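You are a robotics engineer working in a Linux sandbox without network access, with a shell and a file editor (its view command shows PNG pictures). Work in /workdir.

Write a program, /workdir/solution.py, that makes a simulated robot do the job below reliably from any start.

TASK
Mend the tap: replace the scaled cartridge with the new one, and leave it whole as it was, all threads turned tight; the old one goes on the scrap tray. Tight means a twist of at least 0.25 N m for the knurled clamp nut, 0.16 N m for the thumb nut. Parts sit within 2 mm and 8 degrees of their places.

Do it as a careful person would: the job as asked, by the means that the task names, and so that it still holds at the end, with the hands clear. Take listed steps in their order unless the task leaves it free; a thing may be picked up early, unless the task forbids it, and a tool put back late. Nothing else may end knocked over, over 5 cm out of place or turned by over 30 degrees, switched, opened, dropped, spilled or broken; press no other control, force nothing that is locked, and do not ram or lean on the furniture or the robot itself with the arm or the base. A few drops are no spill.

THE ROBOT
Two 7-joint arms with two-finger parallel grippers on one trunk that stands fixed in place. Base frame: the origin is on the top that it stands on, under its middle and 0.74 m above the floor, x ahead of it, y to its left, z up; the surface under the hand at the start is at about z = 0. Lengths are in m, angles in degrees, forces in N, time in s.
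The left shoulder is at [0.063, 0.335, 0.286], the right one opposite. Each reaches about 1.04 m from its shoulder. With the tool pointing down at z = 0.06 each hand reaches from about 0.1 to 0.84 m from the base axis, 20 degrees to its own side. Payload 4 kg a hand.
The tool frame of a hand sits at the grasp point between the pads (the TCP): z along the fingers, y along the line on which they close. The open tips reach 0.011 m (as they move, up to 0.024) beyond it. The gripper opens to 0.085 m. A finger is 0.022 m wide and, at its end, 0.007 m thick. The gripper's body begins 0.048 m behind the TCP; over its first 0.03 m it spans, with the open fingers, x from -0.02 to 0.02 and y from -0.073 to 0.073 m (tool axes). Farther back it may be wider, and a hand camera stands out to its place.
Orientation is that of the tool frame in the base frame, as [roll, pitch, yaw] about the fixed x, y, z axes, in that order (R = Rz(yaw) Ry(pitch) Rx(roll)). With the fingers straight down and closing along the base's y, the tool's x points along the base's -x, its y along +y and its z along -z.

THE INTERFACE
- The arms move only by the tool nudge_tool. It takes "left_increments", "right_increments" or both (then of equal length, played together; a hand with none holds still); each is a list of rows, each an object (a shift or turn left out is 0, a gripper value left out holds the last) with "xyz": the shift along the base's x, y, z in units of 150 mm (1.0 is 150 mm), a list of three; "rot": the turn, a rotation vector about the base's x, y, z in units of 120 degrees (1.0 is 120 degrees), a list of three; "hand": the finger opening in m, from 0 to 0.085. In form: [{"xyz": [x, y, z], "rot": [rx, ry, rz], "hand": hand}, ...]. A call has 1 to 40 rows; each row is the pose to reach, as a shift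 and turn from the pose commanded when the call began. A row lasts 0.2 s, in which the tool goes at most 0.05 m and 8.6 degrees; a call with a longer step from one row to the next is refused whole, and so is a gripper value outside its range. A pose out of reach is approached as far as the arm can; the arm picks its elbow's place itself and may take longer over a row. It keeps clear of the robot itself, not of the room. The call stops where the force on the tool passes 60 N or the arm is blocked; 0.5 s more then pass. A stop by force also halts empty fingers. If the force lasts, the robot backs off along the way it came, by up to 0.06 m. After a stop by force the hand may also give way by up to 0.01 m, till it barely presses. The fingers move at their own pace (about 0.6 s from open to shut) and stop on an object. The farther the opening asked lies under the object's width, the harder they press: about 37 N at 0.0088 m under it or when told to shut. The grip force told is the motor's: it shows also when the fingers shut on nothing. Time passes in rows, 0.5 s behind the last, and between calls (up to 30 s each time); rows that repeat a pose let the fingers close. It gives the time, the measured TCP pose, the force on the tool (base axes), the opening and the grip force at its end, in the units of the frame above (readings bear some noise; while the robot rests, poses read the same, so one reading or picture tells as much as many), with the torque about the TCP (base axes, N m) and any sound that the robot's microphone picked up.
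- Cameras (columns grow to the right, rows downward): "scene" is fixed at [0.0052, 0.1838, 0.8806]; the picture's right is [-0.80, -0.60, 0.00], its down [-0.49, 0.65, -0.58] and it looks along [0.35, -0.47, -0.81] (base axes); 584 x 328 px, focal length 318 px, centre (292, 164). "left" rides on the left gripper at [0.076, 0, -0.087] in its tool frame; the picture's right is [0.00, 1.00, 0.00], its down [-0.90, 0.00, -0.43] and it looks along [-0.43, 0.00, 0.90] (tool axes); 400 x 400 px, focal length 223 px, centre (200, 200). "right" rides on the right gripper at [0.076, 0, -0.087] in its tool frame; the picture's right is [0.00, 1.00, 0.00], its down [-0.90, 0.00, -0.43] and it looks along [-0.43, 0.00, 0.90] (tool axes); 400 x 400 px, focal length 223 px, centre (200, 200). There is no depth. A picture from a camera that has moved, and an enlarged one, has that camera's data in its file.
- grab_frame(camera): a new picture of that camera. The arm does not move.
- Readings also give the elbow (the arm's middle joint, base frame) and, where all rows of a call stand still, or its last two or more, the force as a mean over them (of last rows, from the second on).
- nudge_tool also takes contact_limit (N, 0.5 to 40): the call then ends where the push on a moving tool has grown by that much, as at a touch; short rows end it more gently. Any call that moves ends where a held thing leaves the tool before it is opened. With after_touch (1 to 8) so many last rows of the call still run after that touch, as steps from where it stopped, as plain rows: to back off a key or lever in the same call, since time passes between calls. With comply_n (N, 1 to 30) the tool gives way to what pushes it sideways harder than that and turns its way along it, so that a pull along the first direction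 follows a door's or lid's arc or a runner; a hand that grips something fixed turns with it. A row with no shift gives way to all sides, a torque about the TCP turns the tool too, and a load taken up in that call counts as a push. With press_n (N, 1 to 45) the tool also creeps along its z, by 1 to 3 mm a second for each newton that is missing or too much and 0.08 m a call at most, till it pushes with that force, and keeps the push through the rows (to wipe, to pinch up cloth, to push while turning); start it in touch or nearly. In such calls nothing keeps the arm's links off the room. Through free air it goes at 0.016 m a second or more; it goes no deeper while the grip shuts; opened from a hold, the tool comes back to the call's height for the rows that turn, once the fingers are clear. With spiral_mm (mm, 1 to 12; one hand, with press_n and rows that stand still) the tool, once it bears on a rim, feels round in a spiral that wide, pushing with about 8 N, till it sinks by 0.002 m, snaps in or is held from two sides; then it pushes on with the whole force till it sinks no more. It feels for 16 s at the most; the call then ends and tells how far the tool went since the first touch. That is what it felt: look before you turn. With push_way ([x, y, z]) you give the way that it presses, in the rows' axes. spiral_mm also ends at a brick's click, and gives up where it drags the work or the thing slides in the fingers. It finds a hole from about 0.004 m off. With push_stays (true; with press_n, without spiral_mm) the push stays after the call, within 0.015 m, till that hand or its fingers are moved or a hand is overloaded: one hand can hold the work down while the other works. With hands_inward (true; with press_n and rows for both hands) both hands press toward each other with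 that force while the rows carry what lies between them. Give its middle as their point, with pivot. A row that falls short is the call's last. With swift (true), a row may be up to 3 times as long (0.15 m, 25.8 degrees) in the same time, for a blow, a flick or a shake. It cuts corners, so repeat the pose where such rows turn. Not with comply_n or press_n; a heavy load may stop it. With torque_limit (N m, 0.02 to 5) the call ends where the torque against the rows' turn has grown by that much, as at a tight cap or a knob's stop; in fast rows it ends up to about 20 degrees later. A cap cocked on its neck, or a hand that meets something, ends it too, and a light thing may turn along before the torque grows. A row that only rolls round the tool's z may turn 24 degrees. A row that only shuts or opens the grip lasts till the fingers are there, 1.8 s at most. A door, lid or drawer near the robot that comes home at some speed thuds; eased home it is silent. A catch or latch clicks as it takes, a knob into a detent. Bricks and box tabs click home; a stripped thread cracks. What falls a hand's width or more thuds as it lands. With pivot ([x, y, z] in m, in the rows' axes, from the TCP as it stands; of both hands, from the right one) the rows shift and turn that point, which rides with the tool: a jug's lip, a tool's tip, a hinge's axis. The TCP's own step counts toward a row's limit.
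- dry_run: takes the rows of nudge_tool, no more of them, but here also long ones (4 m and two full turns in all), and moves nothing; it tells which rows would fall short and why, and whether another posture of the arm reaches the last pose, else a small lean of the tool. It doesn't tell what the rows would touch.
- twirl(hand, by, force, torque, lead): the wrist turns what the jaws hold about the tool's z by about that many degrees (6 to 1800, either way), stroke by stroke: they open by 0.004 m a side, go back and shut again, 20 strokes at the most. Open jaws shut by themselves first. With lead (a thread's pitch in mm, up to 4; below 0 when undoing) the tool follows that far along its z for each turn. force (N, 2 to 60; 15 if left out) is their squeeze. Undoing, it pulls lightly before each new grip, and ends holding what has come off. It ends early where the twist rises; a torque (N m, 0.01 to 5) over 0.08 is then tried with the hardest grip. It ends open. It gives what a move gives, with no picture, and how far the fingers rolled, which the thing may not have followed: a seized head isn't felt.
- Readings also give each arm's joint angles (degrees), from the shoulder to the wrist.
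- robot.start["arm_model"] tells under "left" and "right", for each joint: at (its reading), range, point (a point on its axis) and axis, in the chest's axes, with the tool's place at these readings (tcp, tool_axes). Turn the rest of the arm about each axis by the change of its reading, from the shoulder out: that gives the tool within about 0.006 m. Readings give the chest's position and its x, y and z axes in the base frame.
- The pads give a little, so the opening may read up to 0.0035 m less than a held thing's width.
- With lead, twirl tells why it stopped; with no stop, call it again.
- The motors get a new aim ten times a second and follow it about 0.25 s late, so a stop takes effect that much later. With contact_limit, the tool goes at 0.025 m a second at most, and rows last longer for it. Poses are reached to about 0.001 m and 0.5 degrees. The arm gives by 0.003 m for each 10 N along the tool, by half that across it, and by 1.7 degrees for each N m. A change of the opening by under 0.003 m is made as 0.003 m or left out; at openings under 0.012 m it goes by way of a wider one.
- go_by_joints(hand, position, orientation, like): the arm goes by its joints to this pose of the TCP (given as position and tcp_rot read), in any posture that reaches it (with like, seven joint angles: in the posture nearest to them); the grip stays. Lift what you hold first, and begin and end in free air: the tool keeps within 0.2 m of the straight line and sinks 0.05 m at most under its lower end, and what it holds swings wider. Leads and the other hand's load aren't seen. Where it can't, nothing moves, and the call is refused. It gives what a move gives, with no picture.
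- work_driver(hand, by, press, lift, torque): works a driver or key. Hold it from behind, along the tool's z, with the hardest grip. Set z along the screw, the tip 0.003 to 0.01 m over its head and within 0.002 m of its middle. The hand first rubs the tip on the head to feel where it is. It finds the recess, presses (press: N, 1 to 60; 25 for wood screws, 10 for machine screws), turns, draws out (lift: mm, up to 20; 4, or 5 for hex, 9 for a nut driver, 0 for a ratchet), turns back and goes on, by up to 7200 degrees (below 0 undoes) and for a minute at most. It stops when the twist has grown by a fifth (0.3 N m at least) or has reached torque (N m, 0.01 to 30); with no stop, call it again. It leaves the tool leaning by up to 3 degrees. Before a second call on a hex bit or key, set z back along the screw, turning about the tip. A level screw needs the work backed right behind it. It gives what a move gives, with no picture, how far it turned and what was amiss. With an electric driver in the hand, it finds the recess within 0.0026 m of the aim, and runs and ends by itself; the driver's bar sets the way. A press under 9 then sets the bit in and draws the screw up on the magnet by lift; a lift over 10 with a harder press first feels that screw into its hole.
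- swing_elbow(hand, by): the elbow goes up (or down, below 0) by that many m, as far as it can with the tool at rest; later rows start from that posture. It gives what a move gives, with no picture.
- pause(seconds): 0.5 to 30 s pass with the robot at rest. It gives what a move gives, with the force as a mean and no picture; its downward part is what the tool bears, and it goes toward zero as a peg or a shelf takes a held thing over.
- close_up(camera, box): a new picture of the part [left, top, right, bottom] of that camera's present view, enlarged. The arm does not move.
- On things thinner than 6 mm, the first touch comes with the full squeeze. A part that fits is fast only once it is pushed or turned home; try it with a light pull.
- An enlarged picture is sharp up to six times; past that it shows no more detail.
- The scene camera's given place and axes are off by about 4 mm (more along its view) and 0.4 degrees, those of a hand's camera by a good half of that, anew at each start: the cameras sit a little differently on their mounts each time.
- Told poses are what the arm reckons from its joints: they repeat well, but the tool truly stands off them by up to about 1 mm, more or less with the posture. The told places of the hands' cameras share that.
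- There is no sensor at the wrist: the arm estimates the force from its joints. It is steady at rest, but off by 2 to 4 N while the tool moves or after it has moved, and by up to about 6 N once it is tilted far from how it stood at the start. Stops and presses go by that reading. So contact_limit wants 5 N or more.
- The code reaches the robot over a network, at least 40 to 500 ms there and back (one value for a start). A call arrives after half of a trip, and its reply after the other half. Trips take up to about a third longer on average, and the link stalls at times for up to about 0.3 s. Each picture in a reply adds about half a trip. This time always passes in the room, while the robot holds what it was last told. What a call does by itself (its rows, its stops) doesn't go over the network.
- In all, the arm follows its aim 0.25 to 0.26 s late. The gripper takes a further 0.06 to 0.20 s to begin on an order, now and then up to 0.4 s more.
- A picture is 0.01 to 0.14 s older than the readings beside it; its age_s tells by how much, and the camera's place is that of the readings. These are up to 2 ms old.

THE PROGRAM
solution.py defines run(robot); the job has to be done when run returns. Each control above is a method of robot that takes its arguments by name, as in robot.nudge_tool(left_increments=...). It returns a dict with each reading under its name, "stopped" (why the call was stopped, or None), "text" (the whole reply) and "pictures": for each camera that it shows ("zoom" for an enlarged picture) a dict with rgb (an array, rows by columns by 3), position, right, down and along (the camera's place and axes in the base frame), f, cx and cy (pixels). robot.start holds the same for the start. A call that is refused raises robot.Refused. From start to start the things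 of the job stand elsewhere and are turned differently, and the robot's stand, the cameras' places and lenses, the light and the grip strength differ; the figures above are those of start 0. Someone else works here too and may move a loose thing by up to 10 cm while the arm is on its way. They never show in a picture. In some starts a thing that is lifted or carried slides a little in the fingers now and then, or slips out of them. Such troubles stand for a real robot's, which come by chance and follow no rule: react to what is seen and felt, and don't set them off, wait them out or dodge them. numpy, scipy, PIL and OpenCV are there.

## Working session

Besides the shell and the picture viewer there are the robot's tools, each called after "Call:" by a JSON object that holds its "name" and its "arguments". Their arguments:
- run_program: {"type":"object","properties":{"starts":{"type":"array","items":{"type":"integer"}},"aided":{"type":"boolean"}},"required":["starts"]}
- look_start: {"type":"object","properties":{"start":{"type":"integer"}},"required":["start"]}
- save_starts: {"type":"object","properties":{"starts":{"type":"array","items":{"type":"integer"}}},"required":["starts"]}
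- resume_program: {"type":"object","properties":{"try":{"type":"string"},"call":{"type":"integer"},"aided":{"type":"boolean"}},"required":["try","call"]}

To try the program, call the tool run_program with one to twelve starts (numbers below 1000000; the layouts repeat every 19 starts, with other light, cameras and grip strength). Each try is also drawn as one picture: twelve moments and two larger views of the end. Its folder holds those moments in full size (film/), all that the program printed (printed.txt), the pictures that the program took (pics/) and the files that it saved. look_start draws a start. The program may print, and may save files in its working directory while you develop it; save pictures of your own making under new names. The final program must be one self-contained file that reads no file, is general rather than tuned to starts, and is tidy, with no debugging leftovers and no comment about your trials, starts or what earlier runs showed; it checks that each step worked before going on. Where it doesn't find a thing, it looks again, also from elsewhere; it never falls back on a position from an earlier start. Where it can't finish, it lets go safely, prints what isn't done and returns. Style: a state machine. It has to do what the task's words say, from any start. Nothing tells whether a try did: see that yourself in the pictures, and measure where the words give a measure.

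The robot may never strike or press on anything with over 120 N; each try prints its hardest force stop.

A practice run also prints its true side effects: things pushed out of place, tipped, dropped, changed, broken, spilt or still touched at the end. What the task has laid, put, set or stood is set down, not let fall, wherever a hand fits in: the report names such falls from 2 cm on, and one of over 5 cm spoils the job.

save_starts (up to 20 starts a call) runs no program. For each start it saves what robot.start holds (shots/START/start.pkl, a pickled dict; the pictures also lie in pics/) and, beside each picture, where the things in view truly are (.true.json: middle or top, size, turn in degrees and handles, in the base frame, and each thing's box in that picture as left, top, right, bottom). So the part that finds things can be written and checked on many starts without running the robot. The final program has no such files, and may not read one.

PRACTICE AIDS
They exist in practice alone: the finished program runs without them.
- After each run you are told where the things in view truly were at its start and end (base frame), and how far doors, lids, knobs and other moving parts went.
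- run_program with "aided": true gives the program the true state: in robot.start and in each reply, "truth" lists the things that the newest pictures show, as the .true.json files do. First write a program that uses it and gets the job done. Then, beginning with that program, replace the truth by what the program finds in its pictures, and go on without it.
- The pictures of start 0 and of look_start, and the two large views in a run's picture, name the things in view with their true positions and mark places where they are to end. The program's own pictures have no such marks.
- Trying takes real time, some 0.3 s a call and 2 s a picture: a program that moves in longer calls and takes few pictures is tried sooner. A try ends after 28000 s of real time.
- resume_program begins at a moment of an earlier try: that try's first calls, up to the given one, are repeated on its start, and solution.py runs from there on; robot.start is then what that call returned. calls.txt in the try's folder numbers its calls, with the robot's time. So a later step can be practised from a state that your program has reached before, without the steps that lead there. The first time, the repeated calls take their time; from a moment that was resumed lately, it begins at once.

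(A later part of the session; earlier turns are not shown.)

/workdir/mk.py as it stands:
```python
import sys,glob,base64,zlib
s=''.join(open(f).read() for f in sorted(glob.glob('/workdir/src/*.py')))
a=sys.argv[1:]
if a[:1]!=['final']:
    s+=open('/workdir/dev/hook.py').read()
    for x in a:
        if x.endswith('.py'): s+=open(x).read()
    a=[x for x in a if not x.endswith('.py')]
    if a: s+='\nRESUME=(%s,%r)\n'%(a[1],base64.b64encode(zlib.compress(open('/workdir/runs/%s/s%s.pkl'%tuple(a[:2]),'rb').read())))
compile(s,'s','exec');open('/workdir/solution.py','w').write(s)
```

```bash
cd /workdir && cat src/10_models.py src/40_bench.py; cat dev/hook.py dev/drop2.py; cat cl.sh lg.sh
```

```text
# ---------------------------------------------------------------- the things

# Hue, its tolerance and the least saturation of the colours that are looked for.
HUES = {"red": (0, 12, 0.4), "pale red": (8, 18, 0.3), "blue": (212, 22, 0.3), "pale blue": (205, 28, 0.2),
        "brass": (45, 12, 0.45), "wood": (34, 13, 0.2)}


def no_points():
    return np.zeros((0, 3))


@dataclass
class Shape:
    """What a camera can see of a thing: sharp edges, silhouettes and colours."""

    points: np.ndarray = field(default_factory=no_points)
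    tangents: np.ndarray = field(default_factory=no_points)
    silhouettes: list = field(default_factory=list)  # each gives points and tangents for an eye
    solids: list = field(default_factory=list)  # each tells which points lie inside
    paints: list = field(default_factory=list)  # colour name, points

    def __add__(self, other):
        return Shape(np.vstack([self.points, other.points]), np.vstack([self.tangents, other.tangents]),
                     self.silhouettes + other.silhouettes, self.solids + other.solids, self.paints + other.paints)

    def moved(self, frame):
        back = inverse(frame)

        def carried(points, tangents):
            return apply(frame, points), tangents @ frame[:3, :3].T

        return Shape(*carried(self.points, self.tangents),
                     [lambda eye, rim=rim: carried(*rim(apply(back, eye))) for rim in self.silhouettes],
                     [lambda points, test=test: test(apply(back, points)) for test in self.solids],
                     [(name, apply(frame, points)) for name, points in self.paints])

    def contains(self, points):
        return np.any([test(points) for test in self.solids], axis=0)

    def without(self, other):
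        keep = ~other.contains(self.points)
        return Shape(self.points[keep], self.tangents[keep], self.silhouettes,
                     [lambda points: self.contains(points) & ~other.contains(points)], self.paints)

    def unhidden(self, points, eye):
        steps = np.r_[0.6:44:1.3, 44:150:5] * MM
        return ~self.contains(points[:, None] + steps[:, None] * unit(eye - points)[:, None]).any(1)

    def outline(self, eye, every=1):
        """Points and tangents of the edges and silhouettes that show from a place."""
        pieces = [(self.points, self.tangents)] + [rim(eye) for rim in self.silhouettes]
        points, tangents = (np.vstack(arrays)[::every] for arrays in zip(*pieces))
        seen = self.unhidden(points, eye)
        return points[seen], tangents[seen]


def spokes(angles):
    return np.column_stack([np.cos(angles), np.sin(angles), np.zeros(len(angles))])


# The makers of shapes take millimetres.

def ring(radius, height):
    outward = spokes(np.linspace(0, 2 * np.pi, int(5 * radius) + 6, endpoint=False))
    return Shape((outward * radius + UP * height) * MM, np.cross(UP, outward))


def rings(*sizes):
    return sum((ring(*size) for size in sizes), Shape())


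def lines(*corners, pitch=1.2):
    shape = Shape()
    for start, end in zip(np.array(corners[:-1], float), np.array(corners[1:], float)):
        count = max(int(norm(end - start) / pitch), 2)
        points = start + (end - start) * (np.arange(count)[:, None] + 0.5) / count
        shape += Shape(points * MM, np.tile(unit(end - start), (count, 1)))
    return shape


def oblong(x0, x1, half_width, z, pitch=1.2):
    return lines(*[(x, side * half_width, z) for x, side in ((x0, -1), (x1, -1), (x1, 1), (x0, 1), (x0, -1))], pitch=pitch)


def block(x0, x1, half_width, z0, z1):
    low, high = np.array([x0, -half_width, z0]) + 0.15, np.array([x1, half_width, z1]) - 0.15
    return Shape(solids=[lambda points: np.all((points > low * MM) & (points < high * MM), axis=-1)])


def turned(*profile, bore=((-1, 0),)):
    """A solid of revolution from its (radius, height) corners, of which the first two make its steep wall."""
    (radii, heights), (bore_radii, bore_heights) = np.array(profile, float).T, np.array(bore, float).T
    levels = np.arange(heights[0] + 0.6, heights[1], 1.2)[:, None, None]

    def inside(points):
        radius, height = np.hypot(points[..., 0], points[..., 1]) / MM, points[..., 2] / MM
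        return ((height > heights[0] + 0.15) & (height < heights[-1] - 0.15)
                & (radius < np.interp(height, heights, radii) - 0.2)
                & (radius > np.interp(height, bore_heights, bore_radii) + 0.2))

    def flanks(eye):
        spread = np.arccos(min(radii[0] * MM / max(norm(eye[:2]), 1e-6), 1))
        sides = spokes(np.arctan2(eye[1], eye[0]) + [-spread, spread])
        points = (sides * np.interp(levels, heights, radii) + levels * UP).reshape(-1, 3)
        return points * MM, np.tile(UP, (len(points), 1))

    return Shape(silhouettes=[flanks], solids=[inside])


def shoulder(radius, height, rounding):
    """The silhouette of a rounded top edge whose centre of curvature runs on a ring."""
    core = rings((radius, height), (radius, height))
    outward = np.cross(core.tangents, UP)
    sides = np.repeat([1, -1], len(outward) // 2)

    def horizon(eye):
        away, below = ((core.points - eye) * outward).sum(1), height * MM - eye[2]
        slope = np.arctan2(below, away) + sides * np.arccos(np.maximum(-rounding * MM / np.hypot(away, below), -1))
        normals = outward * np.cos(slope)[:, None] + UP * np.sin(slope)[:, None]
        keep = slope % (2 * np.pi) < np.pi / 2
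        return (core.points + rounding * MM * normals)[keep], core.tangents[keep]

    return Shape(silhouettes=[horizon])


def painted(colour, shape):
    return Shape(paints=[(colour, shape.points[::3])])


def tray(colour, length, width, height, floor):
    x, y = length / 2, width / 2
    return (block(-x, x, y, -1, height).without(block(7 - x, x - 7, y - 7, floor, 99)) + oblong(-x, x, y, height, 2)
            + painted(colour, oblong(20 - x, x - 20, y - 20, floor, 3)))


DOT_RADIUS, DOT_SPACING = 2.5 * MM, 8.06 * MM
DOTS = np.array([[0.0278, -DOT_SPACING / 2, 0.0143], [0.0278, DOT_SPACING / 2, 0.0143]])  # red, blue
BOARD_TOP, TRAY_FLOOR = 0.030, 0.004

# Each part's origin is the middle of its underside; x points along the key, the handle or the spout.
THUMB_NUT_SHAPE = (turned((12.1, 0), (12.25, 10.5), (10.4, 14.1)) + rings((12.1, 0), (10.4, 14.1), (2.7, 0))
                   + shoulder(12.15, 10.5, 0.1) + painted("black", rings((12.4, 5), (12, 12), (1.5, -0.1))))
HANDLE = (block(17, 92, 8.5, -8, 0) + lines((92.5, -7, -1), (92.5, 7, -1)) + lines((91, -2, -8), (91, 2, -8))
          + sum((lines((19, y, z), (91, y, z)) for y, z in product((-9, 9), (-1.5, -6.5))), Shape())
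          ).moved(pose((0, 0, 0.0114), (0, -6, 0)))
LEVER_SHAPE = (turned((19.4, 0), (19.4, 12.1), (18, 14)).without(block(-5.1, 5.1, 5.1, -1, 15)) + HANDLE
               + rings((19.4, 0), (19.4, 12.1), (18, 14)) + oblong(-4.8, 4.8, 4.8, 14, 0.6) + oblong(-4.8, 4.8, 4.8, 0, 0.6)
               + sum(((ring(2.5, 0.1) + painted(colour, ring(1, 0.1))).moved(pose(place, (0, -6, 0)))
                      for colour, place in zip(("pale red", "pale blue"), DOTS)), Shape()))
DOME_SHAPE = (turned((23.5, 0), (23.5, 26.8), (22.2, 31.5), (18.7, 35), (15, 35.5), bore=((20.5, 32), (9.7, 32.4)))
              + rings((23.5, 0), (20.5, 0), (9.7, 35.5), (9.7, 32.4)) + shoulder(14, 26.8, 9.5))
CLAMP_NUT_SHAPE = (turned((20.2, 0), (20.2, 22.5), (18.7, 25), bore=((16.5, 21.9), (9.4, 22)))
                   + rings((20.2, 0), (16.5, 0), (18.7, 25), (9.4, 25), (9.4, 22)) + shoulder(20.1, 22.5, 0.1)
                   + painted("brass", rings((14, 25.1), (20.3, 16), (18.3, -0.1))))
SPINDLE = (turned((9, 34), (9, 42)) + turned((2.5, 55.4), (2.5, 63), (1.5, 64)) + rings((9, 34), (9, 42), (1.5, 64))
           + block(-4.4, 4.4, 4.4, 42, 55.4) + oblong(-4.4, 4.4, 4.4, 55.4, 0.6) + oblong(-4.4, 4.4, 4.4, 42, 0.6)
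           + sum((lines((x, y, 42), (x, y, 55.4)) for x, y in product((-4.4, 4.4), repeat=2)), Shape())
           + painted("brass", oblong(-4.6, 4.6, 4.6, 49, 0.4)))
KEY = (block(12, 15.7, 2.7, 2, 19.3) + oblong(12.3, 15.7, 2.7, 19.3, 0.5)
       + sum((lines((15.7, y, 6), (15.7, y, 19.3), pitch=0.6) for y in (-2.7, 2.7)), Shape()))
OLD_CARTRIDGE_SHAPE = turned((12.5, 0), (12.5, 34)) + rings((12.5, 1), (12.5, 34)) + SPINDLE + KEY
NEW_CARTRIDGE_SHAPE = (OLD_CARTRIDGE_SHAPE + rings((12.5, 4), (12.5, 7)) + painted("blue", rings((12.6, 14), (10.7, 34.1)))
                       + painted("red", lines((15.8, 0, 6), (15.8, 0, 19.4), (13, 0, 19.4), pitch=0.4)))
BODY_SHAPE = ((turned((23.4, 90), (23.4, 102), bore=((12.9, 0),))
               + turned((16.3, 102), (16.3, 114.5), (15.7, 116), bore=((12.8, 114.8), (13.6, 116)))
               + rings((23.4, 102), (15.7, 116), (13.6, 116), (12.8, 114.8))).without(block(10, 18, 3.7, 95, 120))
              + sum((lines((16, y, 102), (16, y, 115), (13, y, 116)) for y in (-3.45, 3.45)), Shape()))
BOARD_SHAPE = (block(-75, 105, 67.5, 0, 30) + oblong(-73.7, 103, 65.7, 29.7, 2.5) + painted("wood", oblong(-65, 95, 56, 30.5, 4))
               + block(-24, 24, 24, 29, 91) + block(0, 118, 15, 50, 92))
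WHOLE_TAP_SHAPE = BOARD_SHAPE + (HANDLE + rings((18, 14), (11, 27))).moved(pose(UP * 0.138))
SCRAP_TRAY_SHAPE, SPARES_TRAY_SHAPE = tray("red", 130, 100, 28, 4), tray("blue", 160, 110, 11, 4)
LEAFLET_SHAPE = (block(-305, 0, 210, -120, 0) + oblong(-303, -3, 210, 0, 4)
                 + oblong(-102, -33, 44, 0, 2).moved(pose((0, 0.159, 0)))).moved(pose(turn=(0, 62, 0)))


@dataclass(eq=False)
class Part:
    """A part of the tap and how it is handled."""

    name: str
    shape: Shape
    seat: float  # height of its underside when it is home
    height: float
    width: float  # between the fingers
    grip: tuple  # the lowest place on it that the finger tips may reach
    leans: tuple = (0, 90, 180)  # the turns about its y at which it rests on a flat top, the upright one first
    ride: float = 0.0  # how far above its seat it rests until it is screwed or pressed home
    keyed: bool = False
    push_fit: bool = False
    pitch: float = 0.0  # of its thread, in mm
    torque: float = 0.0  # to tighten it, in N m
    spare: float = 0.016  # how much wider than the part the fingers open

    @property
    def opening(self):
        return self.width + self.spare

    def middle(self, place):
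        return apply(place, (self.grip[0], 0, self.height / 2))

    def levels(self, place):
        return apply(place, self.shape.points)[:, 2]

    def laid(self, frame, spot):
        """The part turned like this frame, resting with its middle over a spot."""
        return shifted(frame, spot - np.r_[self.middle(frame)[:2], self.levels(frame).min()])

    def lies(self, spot, step, leans=None):
        """Every way in which it can rest over a spot, flat or else at these leans, in steps of so much yaw."""
        frames = [pose(turn=(0, lean, 0)) for lean in leans or self.leans]
        if self is LEVER:
            frames += [pose(turn=(0, 6.5, 0)) @ pose(turn=(roll, 0, 0)) for roll in (-90, 90)]
        return [self.laid(each, spot) for frame in frames
                for each in yawed(frame, range(0, 360, step) if self.keyed or 0 < round(lean_of(frame)) < 180 else [0])]


THUMB_NUT = Part("thumb nut", THUMB_NUT_SHAPE, 0.152, 0.014, 0.024, (0, 0, 0.0025), ride=0.003, pitch=0.8, torque=0.26)
LEVER = Part("lever", LEVER_SHAPE, 0.138, 0.014, 0.018, (0.033, 0, 0.0035), (10, 183.5), keyed=True)
DOME = Part("dome cover", DOME_SHAPE, 0.102, 0.0355, 0.0476, (0, 0, 0.011), ride=0.002, push_fit=True)
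CLAMP_NUT = Part("clamp nut", CLAMP_NUT_SHAPE, 0.108, 0.025, 0.040, (0, 0, 0.004), ride=0.005, pitch=1.5, torque=0.38)
OLD_CARTRIDGE, NEW_CARTRIDGE = (
    Part(name, shape, 0.096, 0.064, 0.025, (0, 0, 0.022), (0, 90), keyed=True, push_fit=True)
    for name, shape in (("scaled cartridge", OLD_CARTRIDGE_SHAPE), ("new cartridge", NEW_CARTRIDGE_SHAPE)))
COVERS = [CLAMP_NUT, DOME, LEVER, THUMB_NUT]
MENDED = [NEW_CARTRIDGE] + COVERS
HANDLE_END, HUB_WIDTH = np.array([0.075, 0, 0.0153]), 0.0388
SPINDLE_TOP, COLLAR_TOP = 0.160, 0.116
# ---------------------------------------------------------------- what stands where

CELL = 0.005
GROUND = np.stack(np.meshgrid(np.arange(0, 0.8, CELL), np.arange(-0.75, 0.75, CELL), [0.0], indexing="ij"), -1)[:, :, 0]
TRUNK_SHAPE = block(-60, 45, 45, 0, 900)
ARM_BASE_SHAPE = turned((55, 0), (55, 180), (75, 240), (75, 400))
WRIST_BOXES = [((-0.04, -0.04, -0.14), (0.04, 0.04, -0.08)), ((-0.044, -0.044, -0.36), (0.044, 0.044, -0.14)),
               ((0.04, -0.025, -0.125), (0.1, 0.025, -0.075))]


def read_chart(chart, points):
    return sample(chart.astype(np.float32), (points - GROUND[0, 0])[..., 1::-1] / CELL)


def hand_points(opening, margin):
    """Points that fill the hand and a margin round it, in the tool frame."""
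    clouds = []
    for box in np.vstack([gripper_boxes(opening), WRIST_BOXES]):
        low, high = box.min(0) - margin, box.max(0) + margin
        pitch = 0.006 if box[1, 2] > -0.005 else 0.02
        axes = [np.linspace(a, b, int((b - a) / pitch) + 2) for a, b in zip(low, high)]
        clouds.append(np.stack(np.meshgrid(*axes), -1).reshape(-1, 3))
    return np.vstack(clouds)


class Bench:
    """What is known of the table and the things on it."""

    def __init__(self):
        self.tap = None
        self.stack = [OLD_CARTRIDGE] + COVERS  # the parts on the tap, bottom first
        self.places = {}  # the poses of the parts that lie about
        self.fixtures = {"trunk": (TRUNK_SHAPE, pose())}
        self.seen, self.bare, self.cluttered = np.zeros((3, *GROUND.shape[:2]), bool)
        self.charted = False

    def seat(self, part, raised=0.0):
        return shifted(self.tap, UP * (part.seat + raised))

    def top(self):
        """The middle of what shows of the tap from above."""
        return self.tap[:3, 3] + UP * (0.145 if self.stack else 0.11)

    def top_shape(self):
        return sum((part.shape.moved(pose(UP * part.seat)) for part in self.stack[-3:]), BODY_SHAPE)

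    def things(self, but=()):
        """(shape, pose) of everything but these parts; "tap" stands for the tap and all that is on it."""
        things = [thing for name, thing in self.fixtures.items() if name not in but]
        things += [(part.shape, place) for part, place in self.places.items() if part not in but]
        if self.tap is not None and "tap" not in but:
            things += [(BOARD_SHAPE + BODY_SHAPE, self.tap)]
            things += [(part.shape, self.seat(part)) for part in self.stack if part not in but]
        return things

    def fills(self, points, but=()):
        """Which points lie inside something."""
        return np.any([shape.contains(apply(inverse(frame), points)) for shape, frame in self.things(but)], axis=0)

    def blocks(self, points, but=()):
        """Which points lie inside something, or low over things that have nothing to do with the job."""
        return self.fills(points, but) | ((points[..., 2] < 0.08) & (read_chart(self.cluttered, points) > 0.5))

    def has_room(self, tool, opening, margin, but=()):
        points = apply(tool, hand_points(opening, margin))
        return points[:, 2].min() > -1.5 * abs(margin) and not self.blocks(np.maximum(points, (-9, -9, 7 * MM)), but).any()

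    def floor(self, points):
        """The points of the table, tray or board that lie under these points."""
        ground = np.asarray(points) * (1, 1, 0)
        heights = [height * self.fills(ground + UP * (height - 1.8 * MM), self.places) for height in (TRAY_FLOOR, BOARD_TOP)]
        return ground + np.max(heights, axis=0)[..., None] * UP

    def open_spots(self, around, reach, eye):
        """Spots near a point where a small thing could lie and be seen from a place."""
        spots = self.floor(around + grid(reach, 4 * MM))
        rays = spots[:, None] + UP * 0.012 + np.arange(0, 0.16, 0.015)[:, None] * unit(eye - spots)[:, None]
        return spots[~self.blocks(rays).any(1)]

    def explained(self, view):
        """Which pixels of a view show the walls and the rims of known things."""
        pixels = view.pixels()[2::4, 2::4]
        heights = np.max([z * self.fills(view.on_plane(pixels, z)) for z in np.r_[1:34:3, 40:270:12] * MM], axis=0)
        known = (heights > BOARD_TOP) | (ndimage.morphological_gradient(heights, 3) > 0)
        return cv2.resize(known.astype(np.float32), view.rgb.shape[1::-1]) > 0.3

    def chart(self, views):
        """Note where these views show bare table, and where they show something else."""
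        shown = [view.shows(GROUND) for view in views]
        bare = [seen & (sample(view.bare(), view.project(GROUND)) > 0.5) for view, seen in zip(views, shown)]
        self.bare = np.where(np.any(shown, axis=0), np.any(bare, axis=0), self.bare)
        self.seen = self.seen | np.any(shown, axis=0)
        unexplained = self.seen & ~self.bare & (ndimage.distance_transform_edt(~self.footprints()) * CELL > 0.05)
        self.cluttered = ndimage.binary_opening(unexplained, iterations=8)

    def footprints(self):
        return self.fills(GROUND + UP * 0.003) | self.fills(GROUND + UP * 0.01)

    def elbow_room(self):
        """For each cell of the table, how far it is from anything that is not bare table."""
        return ndimage.distance_transform_edt(self.bare & ~self.footprints()) * CELL

    def in_scrap_tray(self, part):
        if part not in self.places:
            return False
        middle = apply(inverse(self.fixtures["scrap tray"][1]), part.middle(self.places[part]))
        return bool(np.all(np.abs(middle) < (0.05, 0.035, 0.045)))




# ======== development hooks
import pickle, sys, time, os, traceback
np.set_printoptions(precision=2, suppress=True, linewidth=200)
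_L = open('log.txt', 'w'); _N = [0, 0]; _J = []
def _log(*a): print(*a, file=_L, flush=True)
def _d(T): return '%s y%.1f l%.1f' % ((T[:3, 3] / MM).round(1), yaw_of(T), lean_of(T))
def _g(T): return '%s pitch %.1f spin %.1f' % ((T[:3, 3] / MM).round(2), bearing([-T[2, 2], T[0, 2]]), yaw_of(FLIP @ T))
class _Robot:
    def __init__(s, r): s.r = r; s.start = r.start; s.Refused = r.Refused; s.t = 0; s.truth = {}
    def __getattr__(s, n):
        def f(**k):
            try: r = getattr(s.r, n)(**k)
            except s.Refused as e: _log('   REFUSED', n, e); raise
            assert _N[0] < 1500, 'cap'
            _N[0] += 1; s.t = r.get('t', s.t)
            for t in r.get('truth') or []: s.truth[t['name']] = t
            h = k.get('hand') or ('left' if 'left_increments' in k else 'right')
            opt = {a: b for a, b in k.items() if 'increments' not in a and a not in ('hand', 'push_way')}
            if n == 'nudge_tool' and 'short' in r['text']:
                i = r['text'].index('short'); _log('  #%d SHORT' % _N[0], np.array(r[h + '_position']) * 1000, r[h + '_joint angles'], r['text'][max(0, i - 60):i + 160].replace('\n', ' '))
            if n == 'dry_run':
                if 'fall short' in r['text']: _log('   dry', r['text'][:130])
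            elif n not in ('grab_frame', 'close_up') and (opt or r['stopped'] or r.get('heard') or len(k.get(h + '_increments', [])) == 1 and k[h + '_increments'][0].get('hand') == 0) and (r.get('heard') or 'unscrew' not in [x.name for x in traceback.extract_stack()] or 'torque_limit' in k):
                ex = {a: b for a, b in r.items() if not a.startswith(('left', 'right', 'chest', 'stopped')) and a not in ('t', 'text', 'stopped', 'pictures', 'truth')}
                _log('  #%d %s %s' % (_N[0], h[0], n[:5]), *opt.items(), np.array(r[h + '_position']) * 1000, 'F', np.array(r[h + '_contact_force']), 'M%.2f' % r[h + '_moment'][2], 'w%.1f' % (r[h + '_opening'] * 1000), r[h + '_elbow'] if 'push_stays' in k or n == 'swing_elbow' else '', (r['stopped'] or '')[:70], str(ex)[:200] if ex else '')
            return r
        return f
_look = Arm.look
def _l(s, *a, **k):
    v = _look(s, *a, **k); _N[1] += 1; v.n = _N[1]
    pickle.dump(dict(rgb=v.rgb.astype(np.uint8), position=v.told[:3, 3], right=v.told[:3, 0], down=v.told[:3, 1], along=v.told[:3, 2], f=v.focal, cx=v.centre[0] + .5, cy=v.centre[1] + .5, p=v.tool[:3, 3], R=v.tool[:3, :3], w=v.opening, corr=s.correction, truth=list(s.robot.truth.values())), open('p%d.pkl' % _N[1], 'wb'))
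    return v
Arm.look = _l
def _wrap(name, show):
    f = globals()[name]
    def g(*a, **k):
        t = time.process_time(); r = f(*a, **k)
        if name in ('fit', 'hunt') and r:
            s, T = r if name == 'fit' else r[0]
            for v in a[0]:
                if s > getattr(v, 'best', -1): v.best = s; np.save('o%d.npy' % v.n, np.r_[[[s, s]], v.project(seen_outline(v, a[1], T)[0])])
        _log('   ', sys._getframe(1).f_code.co_name, name, show(a, r), '%.1fs' % (time.process_time() - t)); return r
    globals()[name] = g
_wrap('fit', lambda a, r: 'p%s %.2f %s' % ([v.n for v in a[0]], r[0], _d(r[1])))
_wrap('hunt', lambda a, r: 'p%s %.2f %s' % ([v.n for v in a[0]], r[0][0], _d(r[0][1])) if r else '-')
_wrap('camera_correction', lambda a, r: 'n%d %s %s dots %s mis %.2f' % (len(a[0]), r[0][:3, 3] / MM, turn_of(r[0]), r[1].mean(0) / MM, r[2] / MM))
_cg = Fitter.check_grip
def _c(s):
    g = s.grip; r = _cg(s); _log('    grip', _g(g), '->', _g(s.grip), r); return r
Fitter.check_grip = _c
_ti = Trouble.__init__
def _t(s, *a):
    Exception.__init__(s, a[0][:90]); j = _J[0]; _log('!! TROUBLE', *a); print('#%d' % _N[0], end=' ')
Trouble.__init__ = _t
_PARTS = {p.name: p for p in COVERS + [OLD_CARTRIDGE, NEW_CARTRIDGE]}
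_SH = {k: v for k, v in list(globals().items()) if k.endswith('_SHAPE')}
class _P(pickle.Pickler):
    def persistent_id(s, o):
        if isinstance(o, Part): return o.name
        if isinstance(o, Shape): return next(k for k, v in _SH.items() if v is o)
        if isinstance(o, _Robot): return 'robot'
        if isinstance(o, Arm): return 'arm:' + o.name
        if isinstance(o, Bench): return 'bench'
def _state(name):
    f = getattr(Repair, name)
    def g(s):
        _J[1:] = [name]
        _log('== #%d t%.0f' % (_N[0], s.arm.robot.t), name, s.part.name if s.part else '')
        _P(open('s%d.pkl' % _N[0], 'wb')).dump((name, {k: v for k, v in s.__dict__.items() if not callable(v) and k != 'troubles'}, s.bench.__dict__, [s.arm.__dict__, s.helper.__dict__]))
        return f(s)
    g.__name__ = name; setattr(Repair, name, g)
for _n in 'find_tap calibrate chart search take_off put_down fetch set_on fasten inspect pull_out tip_lever_over turn_lever_over recover give_up'.split():
    if hasattr(Repair, _n): _state(_n)
RESUME = None
def run(robot):
    r = _Robot(robot)
    if RESUME:
        import io, base64, zlib
        j = Repair.__new__(Repair); objs = {'robot': r, 'bench': Bench(), 'arm:left': Arm.__new__(Arm), 'arm:right': Arm.__new__(Arm), **_PARTS, **_SH, 'RESTING_ARM_SHAPE': ARM_BASE_SHAPE}
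        u = pickle.Unpickler(io.BytesIO(zlib.decompress(base64.b64decode(RESUME[1])))); u.persistent_load = objs.get
        name, jd, bd, ad = u.load(); _N[0] = RESUME[0]
        for d in ad: d.setdefault('joints', EASY_POSTURE)
        for d in ad: objs['arm:' + d['name']].__dict__.update(d)
        A = Arm; globals()['Arm'] = lambda robot, n: objs['arm:' + n]; j.__init__(r); globals()['Arm'] = A
        j.__dict__.update(jd); fx = j.bench.fixtures; j.bench.__dict__.update(bd); j.bench.fixtures.update(fx); j.bench.fixtures.pop('other arm', None); j.failures.clear(); j.visits.clear()
        j.find_tap = getattr(j, name)
    else:
        j = Repair(r)
    _J[:] = [j]
    if 'setup' in globals(): setup(j)
    try: j.run()
    except Exception: print(traceback.format_exc()[-700:]); _log(traceback.format_exc())
    _log('END cpu %.0f' % time.process_time())

def setup(j):
    rng = np.random.default_rng(int(np.asarray(j.arm.whole_picture['rgb']).sum()))
    kinds = [('put_down', THUMB_NUT), ('put_down', LEVER), ('put_down', DOME), ('put_down', CLAMP_NUT), ('put_down', OLD_CARTRIDGE),
             ('set_on', NEW_CARTRIDGE), ('set_on', CLAMP_NUT), ('set_on', DOME), ('set_on', LEVER), ('set_on', THUMB_NUT)]
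    w = np.array([1, 2, .7, .7, 1.5, 3, .7, .7, 2, 1.5]); todo = [kinds[k] for k in rng.choice(10, 3, False, w / w.sum())]
    _log('PLAN', [(a, b.name) for a, b in todo])
    move = Arm.move
    def m(s, *goals, **k):
        if j.held and s is j.arm and (_J[1], j.held) in todo and s.miss(goals[-1]) > 0.04 and (_J[1] == 'put_down' or goals[-1][2, 3] > 0.15):
            if _J[1] == 'put_down' or rng.random() < 0.6 or s.tool[2, 3] > 0.15:
                todo.remove((_J[1], j.held)); way = s.route(goals, 0.028); n = int(rng.integers(0, len(way)))
                rows = s.rows(way[:n + 3][:40]); rows[s.name + '_increments'][min(n, 39)]['hand'] = j.held.width + 0.012
                s.call('nudge_tool', **rows); _log('DROP', j.held.name, 0, round(way[n][2, 3], 3), _d(way[n] @ FLIP))
                s.least_opening = None; raise Trouble('forced slip')
        return move(s, *goals, **k)
    Arm.move = m
sh /workdir/lg.sh $1 | grep -v "dry\|fit_leaning\|torque_limit\|fit_fallen hunt\|check_tap\|check_grip fit\|twirl\|find_tray" | cut -c1-${2:-130} | sed 's/ F \[[^]]*\] M[-0-9.]*//'
cut -c1-200 /workdir/runs/$1/log.txt | sed 's/stopped in row [0-9]* ([a-z]* hand): the force on the tool changed.*/TOUCH/; s/  */ /g; s/(.contact_limit., 7.0)/feel/; s/ nudge//; s/(.lead., [-0-9.]*) //; s/.fingers rolled.: //' | grep -v '^ *\(File\|~\|state =\|return\|try\)'
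```

```bash
cd /workdir && ls runs | tail -14 && grep -n "^== \|DROP\|REFUSED\|TROUBLE" runs/036_start55/log.txt | tail -30 && python mk.py 036_start55 457
```

```text
033_start110
033_start111
034_start24
035_start24
036_start38
036_start39
036_start40
036_start41
036_start42
036_start44
036_start46
036_start49
036_start55
036_start56
140:== #313 t609 put_down scaled cartridge
151:== #329 t629 fetch new cartridge
155:== #343 t645 set_on new cartridge
163:== #359 t665 fasten new cartridge
165:== #365 t674 fetch clamp nut
167:!! TROUBLE it is not where it was
168:== #370 t680 recover clamp nut
169:== #372 t682 search clamp nut
177:== #381 t697 fetch clamp nut
181:== #394 t720 set_on clamp nut
188:== #409 t743 fasten clamp nut
195:== #431 t858 fetch dome cover
199:== #444 t874 set_on dome cover
201:DROP dome cover 0 0.214 [207.3 -33.9 213.8] y-66.2 l1.5
202:!! TROUBLE forced slip
203:== #447 t878 recover dome cover
204:== #448 t879 search dome cover
212:== #457 t891 fetch dome cover
216:== #469 t908 set_on dome cover
217:== #469 t908 put_down dome cover
225:== #483 t933 fetch dome cover
230:   REFUSED go_by_joints it found no way there; nothing moved
231:== #500 t961 recover dome cover
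232:   REFUSED go_by_joints it found no way there; nothing moved
233:== #501 t962 recover dome cover
234:   REFUSED go_by_joints it found no way there; nothing moved
235:== #502 t964 recover dome cover
236:   REFUSED go_by_joints it found no way there; nothing moved
237:== #503 t965 recover dome cover
238:== #503 t965 give_up dome cover
```

```bash
cd /workdir && cat src/20_view.py src/22_fit.py src/25_dots.py
```

```text
# ---------------------------------------------------------------- pictures

def camera_pose(picture):
    frame = np.eye(4)
    axes = np.column_stack([picture["right"], picture["down"], picture["along"]])
    frame[:3, :3] = Rotation.from_matrix(axes).as_matrix()
    frame[:3, 3] = picture["position"]
    return frame


def tip_reach(opening):
    """How far the finger tips stand beyond the TCP."""
    return np.sqrt(0.0575 ** 2 - (opening / 2 - 0.0055) ** 2) - 0.033


def gripper_boxes(opening):
    """Opposite corners of the boxes that enclose the fingers and the palm, in the tool frame."""
    half, tip = opening / 2, tip_reach(opening)
    boxes = [((-0.022, -0.075, -0.08), (0.022, 0.075, -0.044))]
    for side in (-1, 1):
        boxes += [((-0.011, side * half, tip - 0.014), (0.011, side * (half + 0.009), tip)),
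                  ((-0.011, side * half, tip - 0.04), (0.011, side * (half + 0.016), tip - 0.014)),
                  ((-0.02, side * (half + 0.003), -0.05), (0.02, side * (half + 0.035), tip - 0.034))]
    return np.array(boxes)


def ramp(values, zero, one):
    return np.clip((values - zero) / (one - zero), 0, 1)


def sample(image, pixels, outside=0.0):
    """Bilinear values of an image at an array of (column, row) places."""
    flat = pixels.reshape(-1, 2).astype(np.float32)
    padded = np.resize(flat, (len(flat) // 1024 + 1, 1024, 2))
    values = cv2.remap(image, padded, None, cv2.INTER_LINEAR, borderValue=(outside,) * 4)
    return values.reshape(-1, *image.shape[2:])[:len(flat)].reshape(pixels.shape[:-1] + image.shape[2:])


class View:
    """A picture with its camera's pose, and the gripper that hides some of it."""

    def __init__(self, picture, correction, tool, opening):
        self.rgb = np.asarray(picture["rgb"], np.float32)
        self.told = camera_pose(picture)
        self.camera = self.told @ correction
        self.eye = self.camera[:3, 3]
        self.focal = picture["f"]
        self.centre = np.array([picture["cx"], picture["cy"]]) - 0.5
        self.tool, self.opening = tool, opening
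        self.ignored = np.zeros(self.rgb.shape[:2], bool)  # pixels whose edges do not count
        self.cache = {}

    def project(self, points):
        local = (np.asarray(points) - self.eye) @ self.camera[:3, :3]
        return self.centre + self.focal * local[..., :2] / np.maximum(local[..., 2:], 1e-3)

    def pixels(self):
        return np.dstack(np.meshgrid(np.arange(self.rgb.shape[1]), np.arange(self.rgb.shape[0])))

    def on_plane(self, pixels, z):
        rays = (np.asarray(pixels) - self.centre) / self.focal @ self.camera[:3, :2].T + self.camera[:3, 2]
        return self.eye + rays * (z - self.eye[2]) / np.minimum(rays[..., 2:], -0.01)

    def scale(self, point):
        """Pixels per metre at a point."""
        return self.focal / max((point - self.eye) @ self.camera[:3, 2], 0.02)

    def shows(self, points):
        """Which points lie in the picture and are not hidden by the gripper."""
        pixels = self.project(points)
        seen = np.all((pixels > 2) & (pixels < np.array(self.rgb.shape[1::-1]) - 3), axis=-1)
        to_tool = inverse(self.tool)
        eye = apply(to_tool, self.eye)
        rays = apply(to_tool, points) - eye
        rays[np.abs(rays) < 1e-9] = 1e-9
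        for corner, opposite in gripper_boxes(self.opening):
            first, second = (corner - eye) / rays, (opposite - eye) / rays
            enter, leave = np.minimum(first, second).max(-1), np.maximum(first, second).min(-1)
            seen &= ~((enter < leave) & (enter < 1) & (leave > 0))
        return seen

    def gradients(self):
        """Colour gradients along columns and rows, with the dark tones stretched."""
        if "gradients" not in self.cache:
            tones = cv2.GaussianBlur(np.sqrt(self.rgb + 8) * 16, (0, 0), 1.0)
            self.cache["gradients"] = [cv2.Sobel(tones, cv2.CV_32F, *order, scale=1 / 8) for order in ((1, 0), (0, 1))]
        return self.cache["gradients"]

    def edge_field(self, blur):
        """Thin edges as vectors of twice their normal's angle, spread over so many pixels."""
        if "edges" not in self.cache:
            gx, gy = self.gradients()
            xx, yy, xy = (gx * gx).mean(2), (gy * gy).mean(2), (gx * gy).mean(2)
            double = np.arctan2(2 * xy, xx - yy)
            strength = np.sqrt(np.hypot(2 * xy, xx - yy))
            pixels, normal = self.pixels(), np.dstack([np.cos(double / 2), np.sin(double / 2)])
            ridge = np.all([strength >= sample(strength, pixels + s * normal) for s in (-1, 1)], axis=0)
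            beside = np.minimum(*[sample(strength, pixels + s * normal) for s in (-3, 3)])
            grain = max(np.percentile(strength, 30), 0.35)
            weight = (ridge & ~self.ignored) * ramp(strength - beside, 1.5 * grain, 6 * grain)
            self.cache["edges"] = np.dstack([weight * np.cos(double), weight * np.sin(double)]).astype(np.float32)
        blur = 0.9 * 1.2 ** round(np.log(np.clip(blur / 0.9, 1, 12)) / np.log(1.2))
        if blur not in self.cache:
            spread = cv2.GaussianBlur(self.cache["edges"], (0, 0), blur) * blur * np.sqrt(2 * np.pi)
            self.cache[blur] = (spread / np.maximum(norm(spread), 1)[..., None]).astype(np.float32)
        return self.cache[blur]

    def colour(self, name):
        """How much each pixel looks like a named colour, from 0 to 1."""
        if name not in self.cache:
            hue, saturation, value = cv2.split(cv2.cvtColor(cv2.GaussianBlur(self.rgb, (0, 0), 0.8), cv2.COLOR_RGB2HSV))
            if name == "black":
                likeness = ramp(value / np.percentile(value, 80), 0.7, 0.45) * ramp(saturation * value, 40, 22)
            else:
                middle, width, least = HUES[name]
                likeness = (ramp(np.abs(wrap(hue - middle)), width + 8, width)
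                            * ramp(saturation, 0.6 * least, least) * ramp(saturation * value, 10, 22))
            self.cache[name] = likeness.astype(np.float32)
        return self.cache[name]

    def bare(self):
        """Which pixels show the bare table: the largest light patch without edges."""
        if "bare" not in self.cache:
            tones = cv2.GaussianBlur(np.log(self.rgb + 20), (0, 0), 1.2)
            gx, gy = (cv2.Sobel(tones, cv2.CV_32F, *order, scale=1 / 8) for order in ((1, 0), (0, 1)))
            edges = (np.hypot(gx.mean(2), gy.mean(2)) > 0.04) | (np.hypot(gx.std(2), gy.std(2)) > 0.007)
            light = tones.mean(2) > np.percentile(tones.mean(2), 70) - 0.6
            _, labels, sizes, _ = cv2.connectedComponentsWithStats(cv2.erode((light & ~edges).astype(np.uint8), np.ones((5, 5))))
            self.cache["bare"] = (labels == 1 + sizes[1:, cv2.CC_STAT_AREA].argmax()).astype(np.float32)
        return self.cache["bare"]


# ---------------------------------------------------------------- fitting shapes to pictures

def seen_outline(view, shape, frame, every=1):
    """The points of a shape's outline that a view shows, with their normals in the picture."""
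    points, tangents = shape.outline(apply(inverse(frame), view.eye), every)
    points, tangents = apply(frame, points), tangents @ frame[:3, :3].T
    pixels, per_mm = view.project(points), MM * view.scale(frame[:3, 3])
    along = view.project(points + tangents * MM) - pixels
    seen = np.flatnonzero(view.shows(points) & (norm(along) > 0.2 * per_mm))
    cells = np.round(pixels[seen] / (0.9 * every * per_mm)) @ (1, 10000)
    seen = seen[np.unique(cells, return_index=True)[1]]  # edges that fall on each other count once
    return points[seen], unit(along[seen, ::-1] * (1, -1))


def match(views, shape, frame, offsets=np.zeros((1, 3)), slack=0.2 * MM, every=1):
    """How well the views show the shape at each of these offsets from a pose, from 0 to 1."""
    edges, count, colours = np.zeros(len(offsets)), 50 / every, []
    for view in views:
        points, normals = seen_outline(view, shape, frame, every)
        if not len(points):
            continue
        nx, ny = normals.T
        found = sample(view.edge_field(slack * view.scale(points.mean(0))), view.project(points + offsets[:, None]))
        edges += found[..., 0] @ (nx * nx - ny * ny) + found[..., 1] @ (2 * nx * ny)
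        count += len(points)
        for name, patch in shape.paints:
            patch = apply(frame, patch[shape.unhidden(patch, apply(inverse(frame), view.eye))])
            patch = patch[view.shows(patch)]
            if len(patch) > 2:
                colours.append(sample(view.colour(name), view.project(patch + offsets[:, None])).mean(1))
    return edges / count * (0.5 + 0.5 * ramp(np.mean(colours, axis=0), 0.05, 0.5) if colours else 1)


def grid(reach, pitch, first=(1, 0, 0), second=(0, 1, 0)):
    """Offsets on a square grid along two directions."""
    steps = np.arange(-round(reach / pitch), round(reach / pitch) + 1) * pitch
    return (steps[:, None, None] * np.array(first) + steps[:, None] * np.array(second)).reshape(-1, 3)


def turned_by(frame, turn):
    """A pose turned about its own origin by a rotation vector in base axes."""
    return pose(frame[:3, 3], turn) @ shifted(frame, -frame[:3, 3])


def yawed(frame, angles):
    return [turned_by(frame, UP * angle) for angle in angles]


def best_first(found):
    return sorted(found, key=lambda item: -item[0])


def distinct(found, apart):
    """Those of the (score, pose) pairs that are not close to a better one."""
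    kept = []
    for score, frame in best_first(found):
        if all(norm((frame - other)[:3, 3]) > apart for _, other in kept):
            kept.append((score, frame))
    return kept


def scan(views, shape, frames, offsets, slack, count):
    """The best few (score, pose) among these poses shifted by these offsets."""
    found = []
    for frame in frames:
        scores = match(views, shape, frame, offsets, slack, every=3)
        for _ in range(min(count, 3)):
            best = scores.argmax()
            found.append((scores[best], shifted(frame, offsets[best])))
            scores[norm(offsets - offsets[best]) < 3 * slack] = -1
    return best_first(found)[:count]


def refine(views, shape, frame, freedoms):
    """Pull a shape onto the edges near it; gives (score, pose).

    Each freedom is a shift in mm and a turn in degrees about the shape's origin, in base axes.
    """
    freedoms = np.array(freedoms, float)
    for reach in np.array([1.0, 0.7, 0.5, 0.35, 0.25, 0.25]) * MM:
        rows, gaps, weights = [], [], []
        for view in views:
            points, normals = seen_outline(view, shape, frame)
            if len(points) < 40:
                continue
            scale = view.scale(points.mean(0))
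            width = max(reach * scale, 1.0)
            steps = np.arange(-2 * width - 1, 2 * width + 1, 0.25)
            pixels = view.project(points)
            places = pixels[:, None] + steps[:, None] * normals[:, None]
            gx, gy = (sample(gradient, places) for gradient in view.gradients())
            nx, ny = normals.T[..., None, None]
            slope = ndimage.gaussian_filter1d(norm(gx * nx + gy * ny) - norm(gy * nx - gx * ny), 2, axis=1)
            peaks = (slope[:, 1:-1] >= slope[:, :-2]) & (slope[:, 1:-1] > slope[:, 2:])
            merit = peaks * np.log1p(np.maximum(slope[:, 1:-1], 0) / 4) * np.exp(-0.5 * (steps[1:-1] / width) ** 2)
            moves = freedoms[:, None, :3] * MM + np.cross(np.radians(freedoms[:, None, 3:]), points - frame[:3, 3])
            rows.append(((view.project(points + moves) - pixels) * normals).sum(-1).T / width)
            gaps.append(steps[1:-1][merit.argmax(1)] / width)
            weights.append(np.minimum(merit.max(1), 1.5))
        if not rows:
            return 0.0, frame
        rows, gaps, weights = np.vstack(rows), np.concatenate(gaps), np.concatenate(weights)
        step = np.zeros(len(freedoms))
        for _ in range(5):
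            weighted = rows.T * weights / (1 + 4 * (gaps - rows @ step) ** 2)
            step = np.linalg.solve(weighted @ rows + 0.05 * np.eye(len(step)), weighted @ gaps)
        change = step @ freedoms
        frame = shifted(turned_by(frame, change[3:]), change[:3] * MM)
    return float(match(views, shape, frame)[0]), frame


def shifts(*directions):
    return [np.r_[direction, 0, 0, 0] for direction in directions]


def turns(*axes):
    return [np.r_[0, 0, 0, axis] for axis in axes]


FREE = np.eye(6)
SLIDE, SLIDE_AND_TURN = FREE[:2], FREE[[0, 1, 5]]


def fit(views, shape, frames, offsets, freedoms=SLIDE_AND_TURN, slack=0.8 * MM):
    """The best (score, pose) of a shape near these poses."""
    return best_first(refine(views, shape, frame, freedoms) for _, frame in scan(views, shape, frames, offsets, slack, 4))[0]


def hunt(views, shape, frames, offsets, slack, yaw_step, count=8):
    """Likely (score, pose) of a shape near these poses shifted by these offsets, best first."""
    found = []
    for _, frame in scan(views, shape, frames, offsets, slack, count):
        for part in (2, 4):
            frames = yawed(frame, np.array([-0.5, 0, 0.5]) * yaw_step / part * 1.4)
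            frame = scan(views, shape, frames, grid(4 * slack / part, slack / part), slack / part, 1)[0][1]
        found.append(refine(views, shape, frame, SLIDE_AND_TURN))
    return best_first(found)


def fit_leaning(views, part, frame):
    """The best (score, pose) of a part that may lean any way from a rough pose."""
    middle = pose(part.middle(pose()))
    for step, slack in ((20, 2 * MM), (14, 1.6 * MM), (9, 1.2 * MM), (5, 0.8 * MM)):
        frames = [frame @ middle @ pose(turn=turn) @ inverse(middle) for turn in grid(step, step)]
        offsets = np.array(list(product(range(-3, 4), repeat=3))) * 1.3 * slack
        frame = scan(views, part.shape, frames, offsets, slack, 1)[0][1]
    return fit(views, part.shape, spun(part, frame), grid(MM, MM), FREE)


def fit_fallen(views, part, spot, offsets):
    """The best (score, pose) of a part that rests anyhow near a spot: flat, or propped up on something."""
    rough = hunt(views, part.shape, part.lies(spot, 12), offsets, 2 * MM, 12)[0][1]
    flat = fit(views, part.shape, spun(part, rough), grid(MM, MM), FREE[[0, 1, 2, 5]])
    propped = scan(views, part.shape, part.lies(spot, 20, range(-10, 200, 20)), offsets, 2 * MM, 3)
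    for score, frame in best_first(fit_leaning(views, part, frame) for _, frame in [flat, *propped]):
        if score > 1.15 * flat[0] and -4 * MM < part.levels(frame).min() < spot[2] + offsets[:, 2].max() + 0.012:
            return score, frame
    return flat


def spun(part, frame):
    return [frame @ pose(turn=UP * spin) for spin in (range(0, 360, 8) if part.keyed else [0])]


# ---------------------------------------------------------------- calibrating a hand camera

def round_spots(view, colour, radius):
    """Middles of the round patches of a colour whose radius is about so many pixels."""
    likeness = view.colour(colour)
    contours, _ = cv2.findContours((likeness > 0.5).astype(np.uint8), cv2.RETR_LIST, cv2.CHAIN_APPROX_NONE)
    gx, gy = view.gradients()
    spots = []
    for contour in contours:
        area = cv2.contourArea(contour)
        if len(contour) < 8 or not 0.35 < area / (np.pi * radius ** 2) < 1.7:
            continue
        middle, (short, long), _ = cv2.fitEllipse(contour)
        if short < 0.55 * long or abs(area / (np.pi * short * long / 4) - 1) > 0.1:
            continue
        rim = contour[:, 0].astype(float)
        outward = unit(rim - middle)
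        steps = np.linspace(-3, 3, 25)
        places = rim[:, None] + steps[:, None] * outward[:, None]
        slope = norm(sample(gx, places) * outward[:, None, :1] + sample(gy, places) * outward[:, None, 1:])
        rim += outward * steps[slope.argmax(1), None]
        spots.append(np.array(cv2.fitEllipse(rim.astype(np.float32))[0]))
    return spots


def lever_dots(view, near):
    """Pixels of the lever's red and blue dot, which lie about as far off as the point near."""
    scale = view.scale(near)
    reds, blues = ([spot for shade in (colour, f"pale {colour}") for spot in round_spots(view, shade, DOT_RADIUS * scale)]
                   for colour in ("red", "blue"))
    pairs = [np.array(pair) for pair in product(reds, blues)
             if 0.6 < norm(pair[0] - pair[1]) / (DOT_SPACING * scale) < 1.3]
    return min(pairs, key=lambda pair: norm(pair.mean(0) - view.project(near)), default=None)


def camera_correction(sightings, near):
    """From (view, pixels of the dots): the camera's offset on its mount, the dots' places and the misfit."""
    def misfits(unknowns):
        correction, dots = pose(unknowns[:3] * MM, unknowns[3:6]), unknowns[6:].reshape(2, 3) * MM
        gaps = []
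        for view, pixels in sightings:
            local = apply(inverse(view.told @ correction), dots)
            gaps.append((local[:, :2] - (pixels - view.centre) * local[:, 2:] / view.focal) / (0.15 * MM))
        return np.r_[np.ravel(gaps), unknowns[:3] / 4, unknowns[3:6] / 0.4, (dots[:, 2].mean() - near[2]) / (0.5 * MM)]

    result = least_squares(misfits, np.r_[np.zeros(6), near / MM, near / MM], loss="soft_l1")
    misfit = np.std(result.fun[:-7]) * 0.15 * MM
    return pose(result.x[:3] * MM, result.x[3:6]), result.x[6:].reshape(2, 3) * MM, misfit
```

Call:
{"name": "resume_program", "arguments": {"try": "036_start55", "call": 457, "aided": true}}

```text
start 55: the program ran to its end; ended at 1379 s after 243 calls; force stops 0; side effects: none; picture: runs/037_start55/film.png
truly, at the start (base frame, m): new cartridge middle [0.183, 0.069, 0.036], turned -82.0 degrees; tap lever middle [0.17, -0.09, 0.149], turned -90.0 degrees; dome cover middle [0.208, -0.09, 0.12], turned -90.0 degrees; thumb nut middle [0.208, -0.09, 0.159], turned -90.0 degrees; scrap tray middle [0.202, -0.311, 0.014], turned -81.0 degrees; mixer tap leaflet middle [0.495, -0.153, 0.133], turned -88.0 degrees; yellow whale t-shirt middle [0.504, -0.497, 0.033], its own corners (two of the hem, then the upper outer ends) [[0.592, -0.462, 0.013], [0.51, -0.457, 0.002], [0.427, -0.429, 0.004], [0.539, -0.589, 0.001]], the middle of its top edge [0.423, -0.535, 0.006], 21% lying open; spare mixer tap middle [0.19, -0.09, 0.058], turned -90.0 degrees
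truly, at the end (base frame, m): tap lever middle [0.172, -0.089, 0.149], turned -90.0 degrees; dome cover middle [0.209, -0.09, 0.12], turned -13.0 degrees; thumb nut middle [0.209, -0.09, 0.159], turned 174.0 degrees; scaled cartridge middle [0.204, -0.312, 0.036], turned 124.0 degrees; scrap tray middle [0.202, -0.311, 0.014], turned -81.0 degrees
The tap is mended.
```

```bash
cd /workdir && sh cl.sh 037_start55 150 | head -90; grep -n "^== \|DROP\|REFUSED\|TROUBLE" runs/036_start38/log.txt | tail -22
```

```text
== #457 t0 fetch dome cover
 check_place fit p[1] 0.54 [215.1 115.4 28.4] y-106.4 l90.0 0.1s
 #465 l feel [208.2 91.2 39.7] w63.1 
 #466 l [208.1 90.9 39.9] w47.6 
== #467 t904 set_on dome cover
== #467 t904 put_down dome cover
 grip [-16.28 0. 22.71] pitch 60.0 spin -0.2 -> [-15.54 0.66 23.28] pitch 60.0 spin -0.2 None
 #475 l feel [299.8 268.3 32.6] w47.6 
 #476 l feel [299.6 268.6 25.3] w47.6 TOUCH
 check_place fit p[3] 0.54 [304.2 280.1 0.1] y73.5 l0.2 0.1s
== #481 t928 fetch dome cover
 check_place fit p[4] 0.47 [304.5 280.5 0.1] y69.0 l0.2 0.1s
 #494 l feel [306.5 281.2 34.2] w63.1 
 #495 l [306.7 281.2 34.5] w46.8 
== #496 t951 set_on dome cover
 grip [-3.67 0. 34.29] pitch 9.8 spin -138.5 -> [-2.72 0.43 33.81] pitch 10.3 spin -138.5 None
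 #525 l feel [206.3 -86.9 160.1] w46.8 
 #526 l feel [206.6 -87.3 137.8] w46.8 TOUCH
 #527 l ('press_n', 15) [206.7 -87.8 137.5] w46.8 
 #531 l go_by ('position', [0.5835090317236027, -0.10222329669124716, 0.6293955654099829]) ('orientation', [-105.0, -1.2722218725854067e-14, -130.0]) 
 #532 l go_by ('position', [0.5835090317236027, -0.10222329669124716, 0.6293955654099829]) ('orientation', [-105.0, -1.2722218725854067e-14, -130.0]) 
 #533 l go_by ('position', [0.35449688838521165, 0.08994070831911508, 0.4]) ('orientation', [180.0, 0.0, -40.00000000000001]) ('like', [0, 15, 0, 80, 
== #533 t999 fasten dome cover
 #537 l feel [209. -89.3 162.8] w21.6 TOUCH
 #538 l ('press_n', 45) [207.9 -90. 160.9] w25.6 {'heard': 'snap'}
 measure fit p[8, 9] 0.48 [209.1 -89.9 102.9] y-179.7 l0.7 0.7s
== #547 t1023 fetch lever
 check_place fit p[10] 0.59 [355.6 93.9 3.2] y141.0 l9.6 0.3s
 #557 l feel [328.6 115.8 26.6] w33.6 
 #558 l [328.8 115.8 26.9] w19.2 
== #559 t1037 set_on lever
 grip [34.56 0. 23.72] pitch -9.5 spin -180.0 -> [34.49 0.48 23.33] pitch -9.2 spin 179.7 None
 #572 l feel [178.2 -89.5 166.9] w18.8 TOUCH
== #574 t1056 fasten lever
 measure fit p[14, 15] 0.64 [208.8 -89. 138.6] y-179.5 l2.6 1.4s
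== #580 t1064 fetch thumb nut
 check_place fit p[16] 0.32 [294. 2.8 15. ] y172.9 l180.0 0.1s
 #588 l feel [297. 10.2 27.8] w40.5 
 #589 l [297. 10.2 28. ] w23.9 
== #590 t1080 set_on thumb nut
== #590 t1080 put_down thumb nut
 grip [-0.46 0. 15.25] pitch 150.3 spin 74.7 -> [-2.35 0.53 19.21] pitch 152.3 spin 74.7 None
 #597 l feel [288.8 248. 31.7] w23.9 
 #598 l feel [289.3 248.1 21. ] w23.9 TOUCH
 #603 l go_by ('position', [0.7274512889288949, 0.19272708935208424, 0.6293955654099829]) ('orientation', [-105.00000000000001, -1.2722218725854067e-1
 #604 l go_by ('position', [0.7274512889288949, 0.19272708935208424, 0.6293955654099829]) ('orientation', [-105.00000000000001, -1.2722218725854067e-1
 #605 l go_by ('position', [0.4350591178868743, 0.25501982513564087, 0.4]) ('orientation', [180.0, 0.0, -12.026781625696461]) ('like', [0, 15, 0, 80, 
 check_place fit p[18] 0.32 [285.2 233.3 12.1] y-6.7 l89.8 0.1s
== #608 t1125 fetch thumb nut
 check_place fit p[19] 0.45 [285.1 233.2 12.1] y-11.0 l89.8 0.1s
 #618 l feel [286.6 215.3 28.6] w40.0 
 #619 l [286.7 215.2 28.7] w24.8 
== #620 t1139 set_on thumb nut
== #620 t1139 put_down thumb nut
 grip [-7.33 0. 23.41] pitch 59.8 spin 74.7 -> [-5.94 0.57 22.19] pitch 60.7 spin 74.7 None
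 #625 l feel [340.6 164.2 29.9] w24.8 
 #626 l feel [339.3 164. 21.5] w24.8 TOUCH
 check_place fit p[21] 0.50 [338. 177.9 0. ] y169.4 l0.1 0.1s
== #631 t1158 fetch thumb nut
 check_place fit p[22] 0.44 [339. 178.8 0. ] y165.4 l0.1 0.1s
 #641 l feel [339.3 178.3 26.5] w40.0 
 #642 l [339.3 178.4 26.6] w24.8 
== #643 t1173 set_on thumb nut
 grip [-0.4 0. 26.59] pitch -0.0 spin 174.7 -> [-0.02 0.23 26.35] pitch 0.3 spin 174.7 None
 #656 l feel [208.5 -89.6 182. ] w24.4 TOUCH
== #658 t1190 fasten thumb nut
 #662 l feel [208.1 -88.5 181.9] w40.5 
 #674 l [207.8 -89.5 178.8] w24.8 
 #681 l [207.6 -89.8 179.5] w24.8 
 measure fit p[26, 27] 0.48 [208.7 -89.7 151.4] y-179.6 l0.5 0.6s
== #690 t1360 inspect 
 check_place fit p[29] 0.52 [ 202. -311.7 3. ] y34.4 l0.2 0.2s
END cpu 18
124:== #312 t588 recover new cartridge
125:== #314 t592 search new cartridge
157:!! TROUBLE it was not found
158:== #369 t716 recover new cartridge
159:== #370 t720 chart 
162:== #379 t729 search new cartridge
226:!! TROUBLE it was not found
227:== #475 t871 recover new cartridge
228:== #476 t876 chart 
231:== #485 t885 search new cartridge
279:!! TROUBLE it was not found
280:== #579 t1090 recover new cartridge
281:== #580 t1094 chart 
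284:== #589 t1103 search new cartridge
328:!! TROUBLE it was not found
329:== #683 t1332 recover new cartridge
330:== #684 t1336 chart 
333:== #693 t1347 search new cartridge
392:!! TROUBLE it was not found
393:== #811 t1643 recover new cartridge
394:== #812 t1647 chart 
397:== #821 t1659 give_up new cartridge
```

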